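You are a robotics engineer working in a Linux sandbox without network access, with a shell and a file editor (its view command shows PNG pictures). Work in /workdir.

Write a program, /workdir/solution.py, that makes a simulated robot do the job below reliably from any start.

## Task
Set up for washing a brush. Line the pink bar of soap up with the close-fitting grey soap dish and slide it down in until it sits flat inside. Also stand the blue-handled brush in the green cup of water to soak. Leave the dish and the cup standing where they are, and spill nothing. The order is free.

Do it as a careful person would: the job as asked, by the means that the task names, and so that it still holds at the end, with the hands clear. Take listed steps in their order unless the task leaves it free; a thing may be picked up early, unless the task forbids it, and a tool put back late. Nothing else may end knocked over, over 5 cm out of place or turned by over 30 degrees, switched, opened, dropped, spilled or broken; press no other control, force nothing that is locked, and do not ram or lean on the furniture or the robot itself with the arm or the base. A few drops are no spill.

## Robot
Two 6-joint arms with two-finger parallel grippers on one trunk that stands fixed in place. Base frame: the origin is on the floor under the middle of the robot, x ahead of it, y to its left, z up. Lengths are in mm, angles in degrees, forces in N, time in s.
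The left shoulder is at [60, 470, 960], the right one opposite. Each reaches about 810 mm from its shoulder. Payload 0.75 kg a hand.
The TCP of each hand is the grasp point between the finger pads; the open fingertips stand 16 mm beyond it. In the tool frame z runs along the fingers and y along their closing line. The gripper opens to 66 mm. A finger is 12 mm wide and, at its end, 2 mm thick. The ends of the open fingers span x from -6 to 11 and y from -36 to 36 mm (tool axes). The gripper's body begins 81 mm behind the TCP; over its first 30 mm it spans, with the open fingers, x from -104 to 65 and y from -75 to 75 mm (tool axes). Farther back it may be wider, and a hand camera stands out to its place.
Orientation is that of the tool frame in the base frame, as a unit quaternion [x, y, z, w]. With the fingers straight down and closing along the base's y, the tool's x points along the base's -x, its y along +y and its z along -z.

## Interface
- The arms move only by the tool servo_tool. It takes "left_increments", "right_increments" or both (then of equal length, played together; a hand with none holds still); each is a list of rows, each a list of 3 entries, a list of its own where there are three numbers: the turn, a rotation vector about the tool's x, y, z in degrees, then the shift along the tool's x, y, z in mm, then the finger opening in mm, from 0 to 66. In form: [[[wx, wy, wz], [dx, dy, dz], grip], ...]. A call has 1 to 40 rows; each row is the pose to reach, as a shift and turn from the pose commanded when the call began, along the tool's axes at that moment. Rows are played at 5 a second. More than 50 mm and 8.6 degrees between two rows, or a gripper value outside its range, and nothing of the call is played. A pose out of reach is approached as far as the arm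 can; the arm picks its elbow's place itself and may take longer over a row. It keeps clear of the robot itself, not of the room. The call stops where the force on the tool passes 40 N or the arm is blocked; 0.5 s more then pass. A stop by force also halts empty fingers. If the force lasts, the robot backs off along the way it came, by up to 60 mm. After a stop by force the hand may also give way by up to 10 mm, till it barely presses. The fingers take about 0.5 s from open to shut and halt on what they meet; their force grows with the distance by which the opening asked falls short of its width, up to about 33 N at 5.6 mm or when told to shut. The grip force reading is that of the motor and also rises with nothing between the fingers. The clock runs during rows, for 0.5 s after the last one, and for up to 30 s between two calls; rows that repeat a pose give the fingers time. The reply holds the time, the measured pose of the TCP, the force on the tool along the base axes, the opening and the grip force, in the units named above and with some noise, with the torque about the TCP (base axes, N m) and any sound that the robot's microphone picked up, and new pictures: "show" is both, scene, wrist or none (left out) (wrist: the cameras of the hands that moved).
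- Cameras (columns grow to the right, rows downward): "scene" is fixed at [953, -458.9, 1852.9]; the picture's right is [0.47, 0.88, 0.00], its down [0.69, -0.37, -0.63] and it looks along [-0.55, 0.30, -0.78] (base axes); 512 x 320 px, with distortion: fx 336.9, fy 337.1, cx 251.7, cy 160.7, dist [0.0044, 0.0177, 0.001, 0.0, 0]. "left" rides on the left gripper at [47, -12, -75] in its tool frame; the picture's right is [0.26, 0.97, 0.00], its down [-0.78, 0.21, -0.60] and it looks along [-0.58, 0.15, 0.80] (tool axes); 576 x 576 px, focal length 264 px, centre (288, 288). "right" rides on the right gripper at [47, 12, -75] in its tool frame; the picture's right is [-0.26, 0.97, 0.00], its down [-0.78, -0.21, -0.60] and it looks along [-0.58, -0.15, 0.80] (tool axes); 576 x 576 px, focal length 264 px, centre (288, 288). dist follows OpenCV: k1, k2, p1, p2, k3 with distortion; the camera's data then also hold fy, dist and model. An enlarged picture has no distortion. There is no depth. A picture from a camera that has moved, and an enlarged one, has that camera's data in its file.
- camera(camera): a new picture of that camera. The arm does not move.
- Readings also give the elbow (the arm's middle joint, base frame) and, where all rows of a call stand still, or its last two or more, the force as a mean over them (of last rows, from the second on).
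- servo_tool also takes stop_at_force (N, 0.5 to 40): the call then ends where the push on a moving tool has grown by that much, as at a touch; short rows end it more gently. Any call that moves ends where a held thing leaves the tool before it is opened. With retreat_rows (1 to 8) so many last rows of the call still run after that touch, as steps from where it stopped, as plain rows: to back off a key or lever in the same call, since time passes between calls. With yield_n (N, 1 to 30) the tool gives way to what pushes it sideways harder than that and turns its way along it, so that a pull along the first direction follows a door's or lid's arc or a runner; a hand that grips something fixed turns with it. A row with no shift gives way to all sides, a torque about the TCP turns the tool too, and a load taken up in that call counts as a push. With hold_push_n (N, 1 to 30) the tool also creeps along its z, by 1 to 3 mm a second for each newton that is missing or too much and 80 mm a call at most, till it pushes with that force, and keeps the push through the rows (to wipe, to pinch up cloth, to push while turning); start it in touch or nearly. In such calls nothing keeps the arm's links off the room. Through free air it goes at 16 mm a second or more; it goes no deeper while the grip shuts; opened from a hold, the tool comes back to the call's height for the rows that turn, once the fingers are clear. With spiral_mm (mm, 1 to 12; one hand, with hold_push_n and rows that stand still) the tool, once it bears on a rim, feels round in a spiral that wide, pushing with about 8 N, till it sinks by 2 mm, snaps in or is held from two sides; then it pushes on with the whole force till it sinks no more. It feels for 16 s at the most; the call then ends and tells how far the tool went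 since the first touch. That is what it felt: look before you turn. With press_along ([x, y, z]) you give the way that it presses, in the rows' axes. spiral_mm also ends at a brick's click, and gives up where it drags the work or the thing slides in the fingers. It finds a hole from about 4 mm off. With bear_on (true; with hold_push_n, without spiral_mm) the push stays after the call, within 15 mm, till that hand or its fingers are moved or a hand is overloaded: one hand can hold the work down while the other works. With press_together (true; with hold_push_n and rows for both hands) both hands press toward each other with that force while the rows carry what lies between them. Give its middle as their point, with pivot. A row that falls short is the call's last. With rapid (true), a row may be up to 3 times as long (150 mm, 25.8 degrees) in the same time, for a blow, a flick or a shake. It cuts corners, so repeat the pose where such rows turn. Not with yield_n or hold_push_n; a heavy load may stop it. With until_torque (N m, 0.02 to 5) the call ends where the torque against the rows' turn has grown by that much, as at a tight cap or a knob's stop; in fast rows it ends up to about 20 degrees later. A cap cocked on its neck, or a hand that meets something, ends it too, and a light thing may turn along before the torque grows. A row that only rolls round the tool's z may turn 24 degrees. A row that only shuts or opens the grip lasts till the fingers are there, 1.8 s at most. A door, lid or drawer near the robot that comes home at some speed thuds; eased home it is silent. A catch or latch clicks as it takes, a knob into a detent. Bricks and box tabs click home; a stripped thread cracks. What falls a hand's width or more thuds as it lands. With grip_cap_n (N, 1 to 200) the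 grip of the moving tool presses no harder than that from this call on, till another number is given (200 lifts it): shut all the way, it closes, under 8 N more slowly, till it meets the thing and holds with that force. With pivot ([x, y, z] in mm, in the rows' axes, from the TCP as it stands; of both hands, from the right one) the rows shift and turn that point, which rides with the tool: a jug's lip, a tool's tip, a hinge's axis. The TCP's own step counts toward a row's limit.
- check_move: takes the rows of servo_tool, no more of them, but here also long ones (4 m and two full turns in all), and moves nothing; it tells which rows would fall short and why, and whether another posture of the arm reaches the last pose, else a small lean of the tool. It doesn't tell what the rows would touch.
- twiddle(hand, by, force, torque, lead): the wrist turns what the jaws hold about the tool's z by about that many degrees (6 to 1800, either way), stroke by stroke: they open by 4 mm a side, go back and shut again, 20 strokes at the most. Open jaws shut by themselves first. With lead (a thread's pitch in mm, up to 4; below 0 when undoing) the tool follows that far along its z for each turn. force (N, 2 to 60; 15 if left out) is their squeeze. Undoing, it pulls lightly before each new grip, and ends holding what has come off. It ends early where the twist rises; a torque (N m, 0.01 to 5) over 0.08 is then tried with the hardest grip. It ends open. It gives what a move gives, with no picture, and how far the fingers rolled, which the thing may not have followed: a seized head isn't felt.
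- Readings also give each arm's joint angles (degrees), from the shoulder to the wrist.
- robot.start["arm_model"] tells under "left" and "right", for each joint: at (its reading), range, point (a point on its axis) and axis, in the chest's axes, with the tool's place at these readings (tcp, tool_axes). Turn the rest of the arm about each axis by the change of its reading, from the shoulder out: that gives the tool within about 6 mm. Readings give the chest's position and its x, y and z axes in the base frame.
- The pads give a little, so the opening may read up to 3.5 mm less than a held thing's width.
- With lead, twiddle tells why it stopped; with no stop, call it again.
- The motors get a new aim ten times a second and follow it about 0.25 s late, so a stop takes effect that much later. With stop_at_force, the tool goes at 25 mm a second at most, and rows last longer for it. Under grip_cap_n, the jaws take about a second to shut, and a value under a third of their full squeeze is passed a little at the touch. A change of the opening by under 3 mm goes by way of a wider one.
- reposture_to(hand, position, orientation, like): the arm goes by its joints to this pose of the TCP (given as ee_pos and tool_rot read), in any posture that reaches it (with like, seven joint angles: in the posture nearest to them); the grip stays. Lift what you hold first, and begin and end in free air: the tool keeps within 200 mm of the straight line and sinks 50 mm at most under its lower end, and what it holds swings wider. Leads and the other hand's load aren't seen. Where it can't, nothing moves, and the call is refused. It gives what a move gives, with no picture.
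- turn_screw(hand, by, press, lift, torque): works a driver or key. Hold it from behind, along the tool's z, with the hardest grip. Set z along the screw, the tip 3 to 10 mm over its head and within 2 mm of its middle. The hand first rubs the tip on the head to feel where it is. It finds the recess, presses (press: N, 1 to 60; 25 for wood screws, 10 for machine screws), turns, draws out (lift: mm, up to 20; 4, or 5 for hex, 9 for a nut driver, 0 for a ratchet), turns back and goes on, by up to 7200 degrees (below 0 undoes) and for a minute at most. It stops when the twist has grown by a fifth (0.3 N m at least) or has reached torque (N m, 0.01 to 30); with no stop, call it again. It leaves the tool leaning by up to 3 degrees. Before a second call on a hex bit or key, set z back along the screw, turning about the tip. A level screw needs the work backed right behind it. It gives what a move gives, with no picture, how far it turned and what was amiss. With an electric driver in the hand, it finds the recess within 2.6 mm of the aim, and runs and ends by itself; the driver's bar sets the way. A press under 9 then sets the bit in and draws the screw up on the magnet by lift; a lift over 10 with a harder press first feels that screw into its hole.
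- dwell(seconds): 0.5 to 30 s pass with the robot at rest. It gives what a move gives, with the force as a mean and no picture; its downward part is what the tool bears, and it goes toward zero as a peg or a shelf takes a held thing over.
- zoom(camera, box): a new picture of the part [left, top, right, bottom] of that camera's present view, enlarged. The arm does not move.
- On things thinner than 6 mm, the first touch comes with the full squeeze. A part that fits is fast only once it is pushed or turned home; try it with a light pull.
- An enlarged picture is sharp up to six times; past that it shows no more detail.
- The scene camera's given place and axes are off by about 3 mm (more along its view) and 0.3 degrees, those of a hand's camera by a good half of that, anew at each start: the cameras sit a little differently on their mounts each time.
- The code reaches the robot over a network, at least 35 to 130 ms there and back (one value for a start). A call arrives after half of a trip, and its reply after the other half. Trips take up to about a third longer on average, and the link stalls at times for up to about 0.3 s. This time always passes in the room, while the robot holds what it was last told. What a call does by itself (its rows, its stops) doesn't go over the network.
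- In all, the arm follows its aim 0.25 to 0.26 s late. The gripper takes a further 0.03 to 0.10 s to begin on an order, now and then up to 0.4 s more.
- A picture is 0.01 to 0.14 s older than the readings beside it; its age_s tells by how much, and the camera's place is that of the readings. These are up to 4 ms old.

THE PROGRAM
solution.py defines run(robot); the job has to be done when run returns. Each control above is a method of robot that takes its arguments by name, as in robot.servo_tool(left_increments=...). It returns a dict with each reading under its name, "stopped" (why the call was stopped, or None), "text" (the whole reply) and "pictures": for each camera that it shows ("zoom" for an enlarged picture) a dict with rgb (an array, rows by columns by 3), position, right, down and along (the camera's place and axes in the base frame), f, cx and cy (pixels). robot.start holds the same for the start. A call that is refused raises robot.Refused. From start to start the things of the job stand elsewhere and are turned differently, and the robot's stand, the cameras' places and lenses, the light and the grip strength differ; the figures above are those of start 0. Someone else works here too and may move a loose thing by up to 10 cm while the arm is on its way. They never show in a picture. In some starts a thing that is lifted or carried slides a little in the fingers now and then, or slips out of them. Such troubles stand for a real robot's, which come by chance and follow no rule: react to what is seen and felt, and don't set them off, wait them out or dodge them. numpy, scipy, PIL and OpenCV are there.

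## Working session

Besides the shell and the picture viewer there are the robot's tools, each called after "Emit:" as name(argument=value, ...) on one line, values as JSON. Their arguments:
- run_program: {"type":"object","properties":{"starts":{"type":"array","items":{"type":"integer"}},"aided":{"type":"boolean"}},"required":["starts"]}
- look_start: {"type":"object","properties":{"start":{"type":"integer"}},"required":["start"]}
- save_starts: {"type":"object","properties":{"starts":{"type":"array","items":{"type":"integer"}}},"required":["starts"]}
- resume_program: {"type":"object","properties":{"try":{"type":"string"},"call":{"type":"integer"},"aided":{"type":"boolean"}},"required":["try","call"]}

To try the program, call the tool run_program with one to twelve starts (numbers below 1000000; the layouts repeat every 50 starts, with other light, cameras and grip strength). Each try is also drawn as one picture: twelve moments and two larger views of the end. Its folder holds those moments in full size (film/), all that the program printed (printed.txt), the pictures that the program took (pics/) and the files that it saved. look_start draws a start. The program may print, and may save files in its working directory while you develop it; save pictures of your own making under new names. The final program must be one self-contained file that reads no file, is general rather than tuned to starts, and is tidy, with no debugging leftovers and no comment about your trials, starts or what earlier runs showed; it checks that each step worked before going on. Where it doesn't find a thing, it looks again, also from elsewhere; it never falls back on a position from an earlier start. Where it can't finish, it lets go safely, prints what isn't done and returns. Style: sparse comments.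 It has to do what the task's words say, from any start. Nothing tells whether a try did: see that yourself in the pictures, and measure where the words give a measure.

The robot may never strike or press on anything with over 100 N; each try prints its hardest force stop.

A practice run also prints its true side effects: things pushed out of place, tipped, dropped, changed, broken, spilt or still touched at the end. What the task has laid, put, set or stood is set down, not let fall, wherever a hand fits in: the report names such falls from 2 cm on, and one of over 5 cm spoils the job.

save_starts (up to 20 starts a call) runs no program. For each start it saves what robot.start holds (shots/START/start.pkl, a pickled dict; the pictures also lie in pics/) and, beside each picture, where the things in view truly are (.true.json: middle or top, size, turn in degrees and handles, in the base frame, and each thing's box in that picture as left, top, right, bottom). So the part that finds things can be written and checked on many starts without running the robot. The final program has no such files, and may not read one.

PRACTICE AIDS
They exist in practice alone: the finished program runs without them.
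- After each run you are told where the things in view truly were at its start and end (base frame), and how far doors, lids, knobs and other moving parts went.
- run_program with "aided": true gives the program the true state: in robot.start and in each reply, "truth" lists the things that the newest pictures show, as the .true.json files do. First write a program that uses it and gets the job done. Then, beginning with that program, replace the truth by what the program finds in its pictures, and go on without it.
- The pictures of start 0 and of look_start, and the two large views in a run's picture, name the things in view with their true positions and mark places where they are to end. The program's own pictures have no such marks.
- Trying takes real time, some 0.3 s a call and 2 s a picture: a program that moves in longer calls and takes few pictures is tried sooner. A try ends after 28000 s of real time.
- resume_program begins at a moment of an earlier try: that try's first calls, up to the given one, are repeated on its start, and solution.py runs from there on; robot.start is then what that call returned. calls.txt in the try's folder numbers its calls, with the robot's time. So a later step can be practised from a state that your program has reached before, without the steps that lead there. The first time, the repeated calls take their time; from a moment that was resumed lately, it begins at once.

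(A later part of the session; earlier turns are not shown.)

```bash
cd /workdir; ls -la . src dev runs; cat src/a_geom.py src/b_view.py
```

```text
.:
total 18916
drwxr-xr-x  8 agent agent    4096 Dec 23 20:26 .
drwxr-xr-x 22 root  root     4096 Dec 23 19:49 ..
drwxr-xr-x  2 agent agent    4096 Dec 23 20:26 dev
-rw-r--r--  1 agent agent     477 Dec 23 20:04 lay.py
-rw-r--r--  1 agent agent 2807323 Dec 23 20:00 m0.png
-rw-r--r--  1 agent agent 2829552 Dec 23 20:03 m1.png
-rw-r--r--  1 agent agent 3022722 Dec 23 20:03 m2.png
-rw-r--r--  1 agent agent 2833569 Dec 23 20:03 m3.png
drwxr-xr-x  2 agent agent    4096 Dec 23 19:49 pics
-rw-r--r--  1 agent agent     929 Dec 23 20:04 reach.py
drwxr-xr-x  7 agent agent    4096 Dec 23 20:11 runs
drwxr-xr-x 52 agent agent    4096 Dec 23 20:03 shots
-rw-r--r--  1 agent agent    5714 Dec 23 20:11 solution.py
drwxr-xr-x  2 agent agent    4096 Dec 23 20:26 src
drwxr-xr-x  3 agent agent    4096 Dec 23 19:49 start0
-rw-r--r--  1 agent agent     652 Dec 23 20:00 tab.py
-rw-r--r--  1 agent agent 2397182 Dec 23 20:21 v.png
-rw-r--r--  1 agent agent 2919833 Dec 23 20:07 w0.png
-rw-r--r--  1 agent agent 2495183 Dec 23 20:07 w1.png

dev:
total 12200
drwxr-xr-x 2 agent agent     4096 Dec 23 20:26 .
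drwxr-xr-x 8 agent agent     4096 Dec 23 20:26 ..
-rw-r--r-- 1 agent agent     2714 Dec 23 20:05 base0.py
-rw-r--r-- 1 agent agent     1404 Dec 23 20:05 e1.py
-rw-r--r-- 1 agent agent     1481 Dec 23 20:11 e2.py
-rw-r--r-- 1 agent agent     3801 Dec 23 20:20 fit0.py
-rw-r--r-- 1 agent agent     1519 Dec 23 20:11 kin.py
-rw-r--r-- 1 agent agent    15607 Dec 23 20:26 perc.py
-rw-r--r-- 1 agent agent     6240 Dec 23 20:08 reg.py
-rw-r--r-- 1 agent agent     1365 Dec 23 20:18 shape.py
-rw-r--r-- 1 agent agent      509 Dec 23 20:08 t1.py
-rw-r--r-- 1 agent agent      498 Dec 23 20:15 t2.py
-rw-r--r-- 1 agent agent      791 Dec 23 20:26 t3.py
-rw-r--r-- 1 agent agent     2053 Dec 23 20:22 tips.py
-rw-r--r-- 1 agent agent 12419041 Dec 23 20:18 views10.pkl

runs:
total 28
drwxr-xr-x 7 agent agent 4096 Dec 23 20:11 .
drwxr-xr-x 8 agent agent 4096 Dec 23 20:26 ..
drwxr-xr-x 4 agent agent 4096 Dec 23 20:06 004_start10
drwxr-xr-x 4 agent agent 4096 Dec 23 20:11 005_start10
drwxr-xr-x 4 agent agent 4096 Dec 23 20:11 005_start63
drwxr-xr-x 4 agent agent 4096 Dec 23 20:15 006_start10
drwxr-xr-x 4 agent agent 4096 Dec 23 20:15 006_start63

src:
total 28
drwxr-xr-x 2 agent agent 4096 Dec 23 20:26 .
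drwxr-xr-x 8 agent agent 4096 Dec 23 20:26 ..
-rw-r--r-- 1 agent agent 2637 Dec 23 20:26 a_geom.py
-rw-r--r-- 1 agent agent 3798 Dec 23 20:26 b_view.py
-rw-r--r-- 1 agent agent 9172 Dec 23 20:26 c_things.py
"""Lay the bar of soap in its dish and stand the blue brush in the cup of water.

Enlarged scene pictures give a map of the paint marks on the table. Matching a hand's
picture to that map tells where the hand truly is; fitting outlines tells where the things are.
Lengths are in mm, angles in degrees, poses are 4 x 4 matrices in the base frame.
"""
from functools import cached_property

import cv2
import numpy as np
from scipy.optimize import least_squares
from scipy.spatial.transform import Rotation

TABLE = 860.0
UP = np.array([0.0, 0.0, 1.0])
norm, inv = np.linalg.norm, np.linalg.inv


class Setback(Exception):
    """A step did not work and has to be tried afresh."""


# ---------------------------------------------------------------- geometry

def turn(axis, degrees):
    a = np.radians(degrees)
    i, j = {"x": (1, 2), "y": (2, 0), "z": (0, 1)}[axis]
    T = np.broadcast_to(np.eye(4), np.shape(a) + (4, 4)).copy()
    T[..., i, i] = T[..., j, j] = np.cos(a)
    T[..., j, i], T[..., i, j] = np.sin(a), -np.sin(a)
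    return T


def shift(*xyz):
    p = np.asarray(xyz[0] if len(xyz) == 1 else xyz, float)
    T = np.broadcast_to(np.eye(4), p.shape[:-1] + (4, 4)).copy()
    T[..., :3, 3] = p
    return T


def carry(T, points):
    return points @ np.swapaxes(T[..., :3, :3], -1, -2) + T[..., None, :3, 3]


def nudge(T, change):
    """Turn T about its own origin by change[:3] and shift it by change[3:], in base axes."""
    change = np.asarray(change, float)
    turned = Rotation.from_rotvec(change[..., :3].reshape(-1, 3), degrees=True).as_matrix()
    out = shift(T[..., :3, 3] + change[..., 3:])
    out[..., :3, :3] = turned.reshape(change.shape[:-1] + (3, 3)) @ T[..., :3, :3]
    return out


def change_between(A, B):
    turned = Rotation.from_matrix(B[:3, :3] @ A[:3, :3].T).as_rotvec(degrees=True)
    return np.r_[turned, B[:3, 3] - A[:3, 3]]


def angle(a, b):
    cos = (a * b).sum(-1) / (norm(a, axis=-1) * norm(b, axis=-1))
    return np.degrees(np.arccos(np.clip(cos, -1, 1)))


def heading(v):
    return np.degrees(np.arctan2(v[..., 1], v[..., 0]))


def rounded_box(a, b, radius, z):
    t = (np.arange(48) + 0.5) * np.pi / 24
    return np.column_stack([(a - radius) * np.sign(np.cos(t)) + radius * np.cos(t),
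                            (b - radius) * np.sign(np.sin(t)) + radius * np.sin(t), 0 * t + z])


def finger_points(gap, side):
    """Corners of one finger in the tool frame, from its tip backward."""
    return np.array([[3 + s * (5.2 + 0.2 * d), side * (gap / 2 + t * (2 + 0.42 * d)), 16 - d]
                     for d in (0, 12, 25, 45, 70) for s in (-1, 1) for t in (0, 1)])


# ---------------------------------------------------------------- pictures

def blur(image, sigma):
    return cv2.GaussianBlur(image, (0, 0), sigma)


def sample(image, uv):
    uv = np.clip(uv, -10, 1e4).astype(np.float32)
    if uv.ndim == 2:
        return sample(image, uv[None])[0]
    return cv2.remap(image, uv[..., 0], uv[..., 1], cv2.INTER_LINEAR, borderValue=0)


def morph(mask, operation, size):
    disc = cv2.getStructuringElement(cv2.MORPH_ELLIPSE, (size, size))
    return cv2.morphologyEx(mask.astype(np.uint8), operation, disc)


def peak_offset(before, at, after):
    return np.clip(0.5 * (before - after) / np.minimum(before - 2 * at + after, -1e-9), -1, 1)


class View:
    """A picture with its camera's pose; `hidden` marks the pixels that the hand covers."""

    def __init__(self, picture):
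        self.rgb = picture["rgb"].astype(np.float32)
        self.pose = shift(picture["position"])
        axes = np.column_stack([picture["right"], picture["down"], picture["along"]])
        self.pose[:3, :3] = Rotation.from_matrix(axes).as_matrix()
        self.focal = np.array([picture["f"], picture.get("fy", picture["f"])])
        self.centre = np.array([picture["cx"], picture["cy"]]) - 0.5
        self.dist = picture.get("dist")
        self.size = np.array(self.rgb.shape[1::-1])
        self.hidden = np.zeros(self.rgb.shape[:2], np.uint8)

    def project(self, points):
        d = (points - self.pose[:3, 3]) @ self.pose[:3, :3]
        x, y = np.moveaxis(d[..., :2] / np.maximum(d[..., 2:], 1.0), -1, 0)
        if self.dist is not None:
            k1, k2, p1, p2, k3 = self.dist
            r = np.minimum(x * x + y * y, 2)
            gain = 1 + r * (k1 + r * (k2 + r * k3))
            x, y = (x * gain + 2 * p1 * x * y + p2 * (r + 2 * x * x),
                    y * gain + 2 * p2 * x * y + p1 * (r + 2 * y * y))
        return np.stack([x, y], -1) * self.focal + self.centre

    def on_plane(self, uv, z):
        n = (np.asarray(uv, float) - self.centre) / self.focal
        if self.dist is not None:
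            n = cv2.undistortPoints(n.reshape(-1, 1, 2), np.eye(3), np.array(self.dist, float)).reshape(n.shape)
        d = np.concatenate([n, np.ones_like(n[..., :1])], -1) @ self.pose[:3, :3].T
        return self.pose[:3, 3] + d * (z - self.pose[2, 3]) / np.minimum(d[..., 2:], -1e-3)

    def mm_per_pixel(self, points):
        return np.maximum((points - self.pose[:3, 3]) @ self.pose[:3, 2], 1.0) / self.focal[0]

    def shows(self, uv):
        inside = ((uv > 2) & (uv < self.size - 3)).all(-1)
        return inside & (sample(self.hidden, uv) == 0)

    def fill(self, points):
        mask = np.zeros_like(self.hidden)
        hull = cv2.convexHull(np.clip(self.project(points), -3000, 3000).round().astype(np.int32))
        return cv2.fillConvexPoly(mask, hull, 1)

    def hide(self, points):
        self.hidden |= morph(self.fill(points), cv2.MORPH_DILATE, 7)

    @cached_property
    def tone(self):
        """Red, green and blue as shares of the white table's."""
        pixels = self.rgb.reshape(-1, 3)[::7]
        level = pixels.min(1)
        white = np.median(pixels[level >= 0.8 * np.percentile(level, 97)], 0)
        return cv2.split((blur(self.rgb, 0.8) + 2) / (white + 2))

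    @cached_property
    def table(self):
        """The pixels within the table's outline."""
        bright = morph(np.minimum.reduce(self.tone) > 0.7, cv2.MORPH_OPEN, 5)
        count, labels, stats, _ = cv2.connectedComponentsWithStats(bright)
        mask = np.zeros_like(bright)
        if count > 1:
            areas = np.r_[0, stats[1:, cv2.CC_STAT_AREA]]
            points = cv2.findNonZero((areas > 0.1 * areas.max())[labels].astype(np.uint8))
            cv2.fillConvexPoly(mask, cv2.convexHull(points), 1)
        return mask
```

```bash
cd /workdir; cat src/c_things.py; cat dev/reg.py
```

```text
# ---------------------------------------------------------------- things

LYING = np.array([0, 0, 60, 60, 60, 0.0])


def outline(view, points, count=100):
    """Evenly spaced points of a convex body's outline, as weights on `points`, with normals."""
    uv = view.project(points)
    a = cv2.convexHull(uv.astype(np.float32), returnPoints=False)[:, 0]
    b = np.roll(a, -1)
    lengths = norm(uv[b] - uv[a], axis=1) + 1e-9
    run = np.r_[0, np.cumsum(lengths)]
    at = (np.arange(count) + 0.5) * run[-1] / count
    k = np.searchsorted(run, at) - 1
    a, b = a[k], b[k]
    depth = view.mm_per_pixel(points)
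    t = (at - run[k]) / lengths[k]
    t = t * depth[a] / (t * depth[a] + (1 - t) * depth[b])
    weights = np.zeros((count, len(points)))
    weights[np.arange(count), a] = 1 - t
    weights[np.arange(count), b] += t
    normals = (uv[b] - uv[a])[:, ::-1] * [1, -1] / lengths[k, None]
    return weights, normals * np.sign(((uv[a] - uv[a].mean(0)) * normals).sum())


def find_edges(image, uv, normals, reach):
    """Where `image` falls most steeply along each normal, and by how much."""
    steps = np.arange(-np.ceil(reach) - 2, np.ceil(reach) + 2.1, 0.5)
    profile = sample(image, uv[:, None] + steps[:, None] * normals[:, None])
    fall, steps = profile[:, :-4] - profile[:, 4:], steps[2:-2]
    k = 1 + (fall * np.exp(-0.4 * (steps / reach) ** 2))[:, 1:-1].argmax(1)
    i = np.arange(len(uv))
    offset = steps[k] + 0.5 * peak_offset(fall[i, k - 1], fall[i, k], fall[i, k + 1])
    return uv + offset[:, None] * normals, fall[i, k]


class Thing:
    """A thing known by its colour and convex outline; `pose` is where it was last seen."""
    least_edge = 0.04
    yaws = (0, 45, 90, 135)

    def __init__(self):
        self.pose = None

    def reliable(self, points):
        return np.ones(len(points), bool)

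    def fit(self, views, guess, freedom=LYING, reaches=(8, 4, 2, 1.5)):
        """Move `guess`, with the leeway `freedom`, onto the edges in the views.

        Returns the pose, the share of its visible outline that lies on edges, and the share visible.
        """
        free = np.flatnonzero(freedom)
        images = [self.contrast(*view.tone) for view in views]

        def posed(x):
            change = np.zeros(6)
            change[free] = x
            return nudge(guess, change)

        def misses(x):
            T = posed(x)
            return np.concatenate([((view.project(carry(T, local)) - edge) * normal).sum(1) / slack
                                   for view, local, edge, normal, slack in found])

        x = np.zeros(len(free))
        for reach in reaches:
            found, visible = [], 0
            for view, image in zip(views, images):
                weights, normals = outline(view, carry(posed(x), self.points))
                local = weights @ self.points
                points = carry(posed(x), local)
                uv, scale = view.project(points), view.mm_per_pixel(points)
                edges, strength = find_edges(image, uv, normals, np.clip(reach / np.median(scale), 2, 40))
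                seen = view.shows(uv) & view.shows(edges) & self.reliable(local)
                good = seen & (strength > self.least_edge)
                visible += seen.sum()
                found.append((view, local[good], edges[good], normals[good],
                              np.maximum(0.6, 0.3 / scale[good]) * max(1, reach / 2.5)))
            if sum(len(item[1]) for item in found) < 12:
                return guess, 0.0, visible / (100 * len(views))
            x = least_squares(lambda x: np.r_[misses(x), x / freedom[free]], x,
                              loss="soft_l1" if reach > 4 else "cauchy", f_scale=1.5, max_nfev=15).x
        return posed(x), (np.abs(misses(x)) < 2.5).sum() / visible, visible / (100 * len(views))

    def coloured_share(self, view, T):
        inside = (view.fill(carry(T, self.points)) > 0) & (view.hidden == 0)
        return self.colour(*view.tone)[inside].mean() if inside.sum() > 20 else 0.0

    def blobs(self, view):
        """Patches of the thing's colour and of about its size, as points at its height."""
        mask = self.colour(*view.tone) & (view.hidden == 0) & (morph(view.table, cv2.MORPH_DILATE, self.overhang) > 0)
        mask = morph(morph(mask, cv2.MORPH_CLOSE, 5), cv2.MORPH_OPEN, self.grain)
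        found = []
        for contour in cv2.findContours(mask, cv2.RETR_EXTERNAL, cv2.CHAIN_APPROX_NONE)[0]:
            points = view.on_plane(contour[:, 0], TABLE + self.height)
            area = cv2.contourArea(cv2.convexHull(points[:, :2].astype(np.float32)))
            middle = (points.max(0) + points.min(0)) / 2
            if 0.2 < area / self.area < 5 and 150 < middle[0] < 800 and abs(middle[1]) < 700:
                found.append((abs(np.log(area / self.area)), middle, points))
        return [item[1:] for item in sorted(found, key=lambda item: item[0])]

    def guesses(self, middle, points):
        return [shift(middle[0], middle[1], TABLE + self.rest) @ turn("z", yaw) for yaw in self.yaws]

    def merit(self, view, T, support):
        return min(support, self.coloured_share(view, T) + 0.2)

    def detect(self, view, near=None, within=170):
        """The best match of the thing resting on the table: its pose and merit."""
        best = None, 0.0
        blobs = [b for b in self.blobs(view) if near is None or norm(b[0][:2] - near[:2]) < within]
        for blob in blobs[:4]:
            for guess in self.guesses(*blob):
                T, support, visible = self.fit([view], guess, reaches=(16, 10, 5, 2.5, 1.5))
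                merit = self.merit(view, T, support) * min(1, visible / 0.35)
                if merit > best[1]:
                    best = T, merit
        return best


class Soap(Thing):
    """Origin at its middle, x along its length."""
    name, height, rest, area, grain, overhang = "soap", 15, 15, 5000, 3, 15
    points = np.vstack([rounded_box(43 - inset, 27.4 - inset, 22 - inset, z * side)
                        for inset, z in ((0, 2.5), (0.7, 6), (2.2, 9), (4.8, 11.8), (8.5, 13.8), (14, 15))
                        for side in (-1, 1)])

    @staticmethod
    def contrast(r, g, b):
        return np.clip((r - g) / (r + g + 0.15), 0, 0.22)

    @staticmethod
    def colour(r, g, b):
        return (r > 1.13 * g) & (r < 2.3 * g) & (b > 0.95 * g) & (b < 1.05 * r) & (r > 0.3)


class Dish(Thing):
    """Origin on the table, x along its length. Its foot merges with its shadow, so only the rim counts."""
    name, height, rest, area, grain, overhang = "dish", 20, 0, 11000, 7, 1
    points = np.vstack([rounded_box(61, 43.5, 23, 23.6), rounded_box(49, 31.5, 14, 0)])

    def reliable(self, points):
        return points[:, 2] > 22

    @staticmethod
    def contrast(r, g, b):
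        return -(r + g + b) / 6

    @staticmethod
    def colour(r, g, b):
        return (g > 0.13) & (g < 0.68) & (np.abs(r - g) < 0.16 * g) & (np.abs(b - g) < 0.25 * g)


class Cup(Thing):
    """Origin on the table."""
    name, height, rest, area, grain, overhang = "cup", 50, 0, 8000, 3, 41
    points = np.vstack([rounded_box(36.7, 36.7, 36.7, 99.5), rounded_box(28, 28, 28, 0)])
    yaws = (0,)

    @staticmethod
    def contrast(r, g, b):
        return np.clip((g - (r + b) / 2) / (g + 0.1), 0, 0.3) - 0.3 * r

    @staticmethod
    def colour(r, g, b):
        return (g > 1.25 * r) & (g > 1.2 * b) & (g > 0.06)

    def merit(self, view, T, support):
        return min(support, self.coloured_share(view, T) + 0.5)


class Brush(Thing):
    """Origin on its axis, x toward the bristles. The outline is that of the blue handle."""
    name, height, rest, area, grain, overhang = "brush", 7, 6.5, 1900, 1, 15
    END, NECK, TIP = -93, 64, 119
    points = np.array([[x, r * np.cos(t), 0.84 * r * np.sin(t)]
                       for x, r in ((END, 1.5), (END + 2, 2.8), (-50, 5), (-20, 6.5), (10, 7.3), (NECK, 5.8))
                       for t in np.arange(16) * np.pi / 8])
    head = np.array([[x, y, 0.0] for x in range(80, 116, 5) for y in (-8, -4, 0, 4, 8)])

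    @staticmethod
    def contrast(r, g, b):
        return np.clip((b - r) / (b + r + 0.1), 0, 0.4) * 0.5 - 0.25 * r

    @staticmethod
    def colour(r, g, b):
        return (b > 1.45 * r) & (b > 1.3 * g) & (r < 0.55) & (b > 0.12)

    def guesses(self, middle, points):
        centre = points.mean(0)
        along = np.linalg.svd(points - centre, full_matrices=False)[2][0]
        found = []
        for way in (along, -along):
            s = (points - centre) @ way
            for origin in {round((s.min() - self.END) / 12) * 12, round((s.max() - self.NECK) / 12) * 12}:
                x, y, _ = centre + origin * way
                found.append(shift(x, y, TABLE + self.rest) @ turn("z", heading(way)))
        return found

    def merit(self, view, T, support):
        uv = view.project(carry(T, self.head))
        uv = uv[view.shows(uv)]
        bare = 0.0
        if len(uv):
            r, g, b = (sample(channel, uv) for channel in view.tone)
            bare = ((r > 0.75) & (b < 1.07 * r)).mean()
        return min(support, self.coloured_share(view, T) + 0.35) - 0.4 * bare


import numpy as np, cv2, pickle, time
from scipy.spatial.transform import Rotation as Rot
from scipy.optimize import least_squares
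TABLE=860.
class View:
    def __init__(s,pic,p=None,R=None):
        s.pic=pic; s.rgb=pic['rgb']
        s.p=np.array(pic['position'],float) if p is None else p
        s.R=Rot.from_matrix(np.column_stack([pic['right'],pic['down'],pic['along']])).as_matrix() if R is None else R
        s.f=np.array([pic['f'],pic.get('fy',pic['f'])]); s.c=np.array([pic['cx'],pic['cy']])-0.5
        s.dist=pic.get('dist')
    def moved(s,p,R): return View(s.pic,p,R)
    def project(s,P):
        d=(np.asarray(P,float)-s.p)@s.R; z=np.maximum(d[...,2],1e-3)
        x,y=d[...,0]/z,d[...,1]/z
        if s.dist is not None:
            k1,k2,p1,p2,k3=s.dist; r=np.minimum(x*x+y*y,4); g=1+r*(k1+r*(k2+r*k3))
            x,y=x*g+2*p1*x*y+p2*(r+2*x*x),y*g+p1*(r+2*y*y)+2*p2*x*y
        return np.stack([x,y],-1)*s.f+s.c
    def ray(s,uv):
        n=(np.asarray(uv,float)-s.c)/s.f
        if s.dist is not None:
            n=cv2.undistortPoints(n.reshape(-1,1,2),np.eye(3),np.array(s.dist,float)).reshape(n.shape)
        d=np.concatenate([n,np.ones_like(n[...,:1])],-1)@s.R.T
        return d/np.linalg.norm(d,axis=-1,keepdims=True)
    def hit(s,uv,z):
        d=s.ray(uv); return s.p+d*((z-s.p[2])/np.minimum(d[...,2:],-1e-6))
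def grid(x0,x1,y0,y1,step=1.,z=TABLE):
    X,Y=np.meshgrid(np.arange(x0,x1,step),np.arange(y0,y1,step),indexing='ij')
    return np.stack([X,Y,np.full_like(X,z)],-1)
def sample(img,uv):
    uv=np.clip(uv,-10,1e4).astype(np.float32)
    return cv2.remap(img,uv[...,0],uv[...,1],cv2.INTER_LINEAR,borderValue=0)
def blur(a,s): return cv2.GaussianBlur(a,(0,0),s)
def table_colour(rgb):
    a=rgb.reshape(-1,3)[::7].astype(np.float32); v=a.min(1)
    return np.median(a[v>=0.8*np.percentile(v,97)],0)
def bare(rgb):
    n=blur(rgb.astype(np.float32),1)/table_colour(rgb)
    dark=(n.min(2)<0.55).astype(np.uint8)
    dark=cv2.morphologyEx(dark,cv2.MORPH_OPEN,np.ones((5,5),np.uint8))
    dark=cv2.morphologyEx(dark,cv2.MORPH_CLOSE,np.ones((15,15),np.uint8))
    return 1-cv2.dilate(dark,np.ones((9,9),np.uint8))
def specks(view,P,coarsest=2.5):
    uv=view.project(P)
    img=sample(np.log(blur(view.rgb.astype(np.float32),0.6)+8),uv)
    du=np.gradient(uv,axis=0); dv=np.gradient(uv,axis=1)
    area=np.abs(du[...,0]*dv[...,1]-du[...,1]*dv[...,0]); longest=np.maximum(np.linalg.norm(du,axis=-1),np.linalg.norm(dv,axis=-1))
    step=P[1,0,0]-P[0,0,0]
    ok=((sample(bare(view.rgb).astype(np.float32),uv)>0.99)&(area/(longest+1e-9)>step/coarsest)).astype(np.float32)[...,None]
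    ok3=np.repeat(ok,3,2)
    fine=blur(img*ok,1.0)/(blur(ok3,1.0)+1e-4); wide=blur(img*ok,5)/(blur(ok3,5)+1e-4)
    d=(fine-wide)*ok
    m=d.mean(2,keepdims=True)
    d=m+2.0*(d-m)
    return np.tanh(d/0.06).astype(np.float32),ok[...,0],area

class TableMap:
    X0,X1,Y0,Y1=150,850,-700,650
    def __init__(s):
        s.P=grid(s.X0,s.X1,s.Y0,s.Y1); s.sum=np.zeros(s.P.shape,np.float32); s.w=np.zeros(s.P.shape[:2],np.float32)
    def add(s,view):
        f,ok,a=specks(view,s.P); w=ok*blur(ok,3)**4
        s.sum+=f*w[...,None]; s.w+=w
        s.img=s.sum/(s.w[...,None]+1e-6); s.ok=(s.w>0).astype(np.float32)
    def window(s,view,half=260):
        c=view.hit(np.array([288.,170.]),TABLE)
        d=c-view.p; n=np.hypot(*d[:2])
        if n>200: c=view.p+d*200/n
        i=int(np.clip(c[0]-s.X0-half,0,s.P.shape[0]-2*half)); j=int(np.clip(c[1]-s.Y0-half,0,s.P.shape[1]-2*half))
        return np.s_[i:i+2*half,j:j+2*half]
    def matches(s,view,win,search,half,thr):
        P=s.P[win]; f,ok,area=specks(view,P); ok=ok*1
        g=f.mean(2)+0.5*(f[...,0]-f[...,2])
        inner=cv2.erode(ok,np.ones((7,7),np.uint8))
        e=cv2.cornerMinEigenVal(g.astype(np.float32),9,3)*inner
        pk=np.argwhere((e==cv2.dilate(e,np.ones((17,17),np.uint8)))&(e>2e-3))
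        pk=pk[np.argsort(-e[pk[:,0],pk[:,1]])][:120]
        pad=search+half
        F=np.pad(f*inner[...,None],((pad,pad),(pad,pad),(0,0))); M=np.pad(s.img,((pad,pad),(pad,pad),(0,0)))
        U,Q,S=[],[],[]
        for i,j in pk:
            t=F[i+search:i+pad+half+1,j+search:j+pad+half+1]
            a,b=i+win[0].start,j+win[1].start
            m=M[a:a+2*pad+1,b:b+2*pad+1]
            c=cv2.matchTemplate(m,t,cv2.TM_CCORR)
            en=cv2.boxFilter((m*m).sum(2),-1,(2*half+1,2*half+1),normalize=False)[half:-half,half:-half]
            c=c/np.sqrt((np.maximum(en,0)+2)*(t*t).sum())
            u,v=np.unravel_index(c.argmax(),c.shape)
            if c[u,v]<thr or min(u,v)==0 or max(u,v)==2*search: continue
            du=0.5*(c[u-1,v]-c[u+1,v])/(c[u-1,v]-2*c[u,v]+c[u+1,v]-1e-9); dv=0.5*(c[u,v-1]-c[u,v+1])/(c[u,v-1]-2*c[u,v]+c[u,v+1]-1e-9)
            U.append(view.project(P[i,j])); Q.append(P[i,j]+[u-search+du,v-search+dv,0]); S.append(c[u,v])
        return np.array(U),np.array(Q),np.array(S)
def perturbed(view,pivot,x):
    D=Rot.from_rotvec(x[:3],degrees=True).as_matrix()
    return view.moved(pivot+D@(view.p-pivot)+x[3:],D@view.R)
def locate(tm,view,pivot,dbg=False):
    win=tm.window(view); x=np.zeros(6); sig=np.array([4,4,4,8,8,8.])
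    U,Q,S=tm.matches(view,win,50,20,0.3)
    if len(U)<4: return None
    def res(x,U,Q): return (perturbed(view,pivot,x).hit(U,TABLE)-Q)[:,:2]
    r0=res(x,U,Q); J=np.stack([(res(np.eye(6)[k]*0.5,U,Q)-r0)/0.5 for k in range(6)],-1)
    rng=np.random.default_rng(0); best=(-1,None)
    for _ in range(600):
        k=rng.choice(len(U),3,replace=False); A=J[k].reshape(-1,6)/1.5
        y=np.linalg.solve(A.T@A+np.diag(sig**-2),-A.T@r0[k].ravel()/1.5)
        d=np.linalg.norm(r0+J@y,axis=1); sc=(S*np.exp(-(d/3.5)**2)).sum()-0.05*((y/sig)**2).sum()
        if sc>best[0]: best=(sc,y,d<5)
    x=best[1]; U,Q=U[best[2]],Q[best[2]]; n0=(len(U),len(S))
    for search,half in ((None,None),(6,12),(3,9)):
        if search: U,Q,S=tm.matches(perturbed(view,pivot,x),win,search,half,0.55)
        if len(U)<4: return None
        sol=least_squares(lambda x:np.r_[res(x,U,Q).ravel()/0.5,x/sig],x,loss='cauchy' if search else 'soft_l1',f_scale=1.5); x=sol.x
    d=np.linalg.norm(res(x,U,Q),axis=1)
    sd=np.sqrt(np.diag(np.linalg.inv(sol.jac.T@sol.jac)))
    return x,sd,n0,(d<1).sum(),len(d),np.median(d)
```

```bash
cd /workdir; cat dev/kin.py dev/base0.py dev/tips.py dev/t3.py lay.py
```

```text
def Rz(a):
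    c,s=np.cos(np.radians(a)),np.sin(np.radians(a)); return np.array([[c,-s,0],[s,c,0],[0,0,1.]])
def Ry(a):
    c,s=np.cos(np.radians(a)),np.sin(np.radians(a)); return np.array([[c,0,s],[0,1,0],[-s,0,c]])
SH={'left':np.array([60,470,960.]),'right':np.array([60,-470,960.])}
SG={'left':np.array([-1,1,1,-1,1,-1.]),'right':np.ones(6)}
UPPER=np.array([59.55,0,300.]); FORE=300.; HAND=199.7
def joints(r,h): return np.array(r[h+'_joint angles'])[[0,1,3,4,5,6]]*SG[h]
def fk(h,q,full=False):
    A=Rz(q[0]); B=A@Ry(q[1]); C=B@Ry(q[2]); D=C@Rz(q[3]); E=D@Ry(q[4]); R=E@Rz(q[5])
    el=SH[h]+B@UPPER; w=el+C[:,2]*FORE; p=w+R[:,2]*HAND
    if full: return p,R,np.array([SH[h],SH[h],el,w,w,w]),np.array([A[:,2],A[:,1],A[:,1],C[:,2],D[:,1],R[:,2]])
    return p,R
def ik(h,p,R,near=None):
    w=p-R[:,2]*HAND-SH[h]; d=np.linalg.norm(w); a=np.linalg.norm(UPPER); off=np.degrees(np.arctan2(59.55,300))
    if d>=a+FORE: return None
    bend=np.degrees(np.arccos((d*d-a*a-FORE**2)/(2*a*FORE)))
    q0=np.degrees(np.arctan2(w[1],w[0]))
    q1=np.degrees(np.arctan2(np.hypot(w[0],w[1]),w[2])-np.arccos((d*d+a*a-FORE**2)/(2*a*d)))-off
    q2=bend+off
    M=(Rz(q0)@Ry(q1+q2)).T@R
    q4=np.degrees(np.arccos(np.clip(M[2,2],-1,1))); q3=np.degrees(np.arctan2(M[1,2],M[0,2])); q5=np.degrees(np.arctan2(M[2,1],-M[2,0]))
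    c=[np.array([q0,q1,q2,q3,q4,q5]),np.array([q0,q1,q2,(q3+360)%360-180,-q4,(q5+360)%360-180])]
    if near is None: return min(c,key=lambda q:abs(q[3]))
    return min(c,key=lambda q:np.abs(q-near).sum())
import numpy as np, pickle, cv2
from scipy.spatial.transform import Rotation as Rot, Slerp

def unit(v):
    v=np.asarray(v,float); return v/np.linalg.norm(v)
def frame(z,y):
    z=unit(z); y=np.asarray(y,float); y=unit(y-z*(y@z)); return np.column_stack([np.cross(y,z),y,z])
def project(pic,P):
    d=np.asarray(P,float)-pic['position']
    z=d@pic['along']; x=d@pic['right']/z; y=d@pic['down']/z
    if 'dist' in pic:
        k1,k2,p1,p2,k3=pic['dist']; r=x*x+y*y; s=1+r*(k1+r*(k2+r*k3))
        x,y=x*s+2*p1*x*y+p2*(r+2*x*x),y*s+p1*(r+2*y*y)+2*p2*x*y
    return np.stack([pic['f']*x+pic['cx'],pic.get('fy',pic['f'])*y+pic['cy']],-1)
LOG=[]
class Dev:
    def __init__(s,robot):
        s.r=robot; s.last=robot.start; s.grip={'left':66,'right':66}; LOG.append(('start',robot.start))
    def call(s,name,tag='',**k):
        r=getattr(s.r,name)(**k); LOG.append((tag or name,r))
        if 'left_ee_pos' in r: s.last=r
        return r
    def pose(s,h):
        return np.array(s.last[h+'_ee_pos']),Rot.from_quat(s.last[h+'_tool_rot']).as_matrix()
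    def step(s,h,p,R,grip=None,mm=35,deg=7,hold=1,tag='',**k):
        p0,R0=s.pose(h)
        if grip is not None: s.grip[h]=grip
        d=R0.T@(np.asarray(p)-p0); w=Rot.from_matrix(R0.T@R).as_rotvec(degrees=True)
        n=int(max(1,np.ceil(np.linalg.norm(d)/mm),np.ceil(np.linalg.norm(w)/deg)))
        rows=[[(w*i/n).tolist(),(d*i/n).tolist(),s.grip[h]] for i in range(1,n+1)]
        rows+=[rows[-1]]*hold
        r=s.call('servo_tool',tag,**{h+'_increments':rows},**k)
        p1,R1=s.pose(h)
        print(tag,h,'t',r['clock'],'to',np.round(p,1),'err',np.round(p1-p,1),np.round(Rot.from_matrix(R1@R.T).as_rotvec(degrees=True),1),'F',r[h+'_wrist_force'],'gap',r[h+'_finger_gap'],r[h+'_finger_force'],'q',r[h+'_joint angles'],r['stopped'])
        return r
    def zoom_at(s,P,half=90,tag='zoom'):
        pic=s.r.start['pictures']['scene']; c=project(pic,P); w=half*pic['f']/np.linalg.norm(pic['position']-P)
        box=[max(0,c[0]-w),max(0,c[1]-w),min(512,c[0]+w),min(320,c[1]+w)]
        return s.call('zoom',tag,camera='scene',box=[int(round(b)) for b in box])
    def save(s): pickle.dump(LOG,open('log.pkl','wb'))
def truth(r):
    t=r['truth']; t=t['things'] if isinstance(t,dict) else t
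    d={}
    for x in t:
        n=x['name']
        if n=='brush soap': d['soap']=(np.array(x['centre']),x['yaw'])
        if n=='soap dish' and 'top' in x: d['dish']=(np.array(x['top']),x['yaw'])
        if n=='blue flat brush': d['brush']=(np.array(x['centre']),x['yaw'])
        if n=='mixing cup': d['cup']=(np.array(x['centre']),x['yaw'])
    return d
def ax(yaw): return np.array([np.cos(np.radians(yaw)),np.sin(np.radians(yaw)),0])
UP=np.array([0,0,1.])
import pickle,cv2,numpy as np,sys
sys.path.insert(0,'dev')
from reg import *
np.set_printoptions(precision=2,suppress=True,linewidth=200)
T=np.array([[[165,276],[204.5,255],[211.5,274],[204,314]],[[410,215],[370,212.5],[370.5,238],[391,277]]],float)
def lines(img,T):
    g=blur(img.astype(np.float32).mean(2),0.7); out=[]
    for f in T:
        cen=f.mean(0); Ls=[]
        for a,b in zip(f[:-1],f[1:]):
            t=np.linspace(.2,.8,12)[:,None]; p=a+(b-a)*t; d=(b-a)/np.linalg.norm(b-a); n=np.array([d[1],-d[0]]); n*=np.sign(n@(p.mean(0)-cen))
            s=np.arange(-9,9.01,.25); pr=sample(g,p[:,None]+s[None,:,None]*n); gr=pr[:,4:]-pr[:,:-4]
            k=gr.argmax(1)
            if gr.max(1).min()<22: return None
            e=p+s[2:-2][k][:,None]*n
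            c=e.mean(0); v=np.linalg.svd(e-c)[2][1]
            if np.abs((e-c)@v).max()>0.8: return None
            Ls.append((c,v))
        X=lambda l,m:np.linalg.solve([l[1],m[1]],[l[0]@l[1],m[0]@m[1]])
        A,B=X(Ls[0],Ls[1]),X(Ls[1],Ls[2]); u=lambda v:v/np.linalg.norm(v)
        out.append([A+40*u(Ls[0][0]-A),A,B,B+40*u(Ls[2][0]-B)])
    return np.array(out)
for h in ('right','left'):
    res=[];M=[]
    for i in range(50):
        s=pickle.load(open(f'shots/{i}/start.pkl','rb')); im=s['pictures'][h]['rgb']
        v=View(s['pictures'][h]); p=np.array(s[h+'_ee_pos']); R=Rot.from_quat(s[h+'_tool_rot']).as_matrix()
        if h=='left': im=im[:,::-1]
        t=lines(im,T)
        if t is not None: t=lines(im,t)
        if t is not None: res.append(t); M.append(R.T@(v.p-p))
    res=np.array(res); M=np.array(M); print(h,len(res),res.mean(0).reshape(-1,2).tolist(),res.std(0).ravel(),M.mean(0),M.std(0))
    c=res[:,:,1:3].mean((1,2)); print(np.corrcoef(np.c_[c,M].T)[:2,2:])
    m=res.mean(0)
    if h=='left': m[...,0]=575-m[...,0]
    vv=v.moved(M.mean(0),R.T@v.R)
    for f,sg in zip(m,(-1,1) if h=='right' else (1,-1)):
        d=vv.ray(f); print('on y',(vv.p+d*((33*sg-vv.p[1])/d[:,1:2]))[1:3].tolist()); print('on z',np.round(vv.p+d*((16-vv.p[2])/d[:,2:]),2).tolist())
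import sys,pickle,time; sys.path.insert(0,'dev'); sys.path.insert(0,'.')
from perc import *
from lay import layout
TH=[Soap(),Dish(),Cup(),Brush()]
for i in range(50):
    s=pickle.load(open(f'shots/{i}/start.pkl','rb')); v=View(s['pictures']['scene']); L=layout(i); out=f'{i:2d} '
    for th in TH:
        t0=time.time(); B=th.blobs(v); tr=L[th.name]
        rank=[k for k,b in enumerate(B) if norm(b[0][:2]-tr[0][:2])<60]
        T,m=th.detect(v)
        e=(norm(T[:2,3]-tr[0][:2]),(heading(T[:3,0])-tr[1]+(180 if th.name=='brush' else 90))%(360 if th.name=='brush' else 180)-(180 if th.name=='brush' else 90)) if T is not None else (999,0)
        out+=f'| {th.name} n{len(B)} r{rank[:1]} m{m:.2f} e{e[0]:4.0f} {e[1] if th.name!="cup" else 0:4.0f} {time.time()-t0:.1f}s '
    print(out)
import json,numpy as np
def layout(i):
    t=json.load(open(f'/workdir/shots/{i}/pics/000_scene.true.json'))['things']
    d={}
    for x in t:
        n=x['name']
        if n=='brush soap': d['soap']=(np.array(x['centre']),x['yaw'])
        if n=='soap dish' and 'top' in x: d['dish']=(np.array(x['top']),x['yaw'])
        if n=='blue flat brush': d['brush']=(np.array(x['centre']),x['yaw'])
        if n=='mixing cup': d['cup']=(np.array(x['centre']),x['yaw'])
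    return d
```

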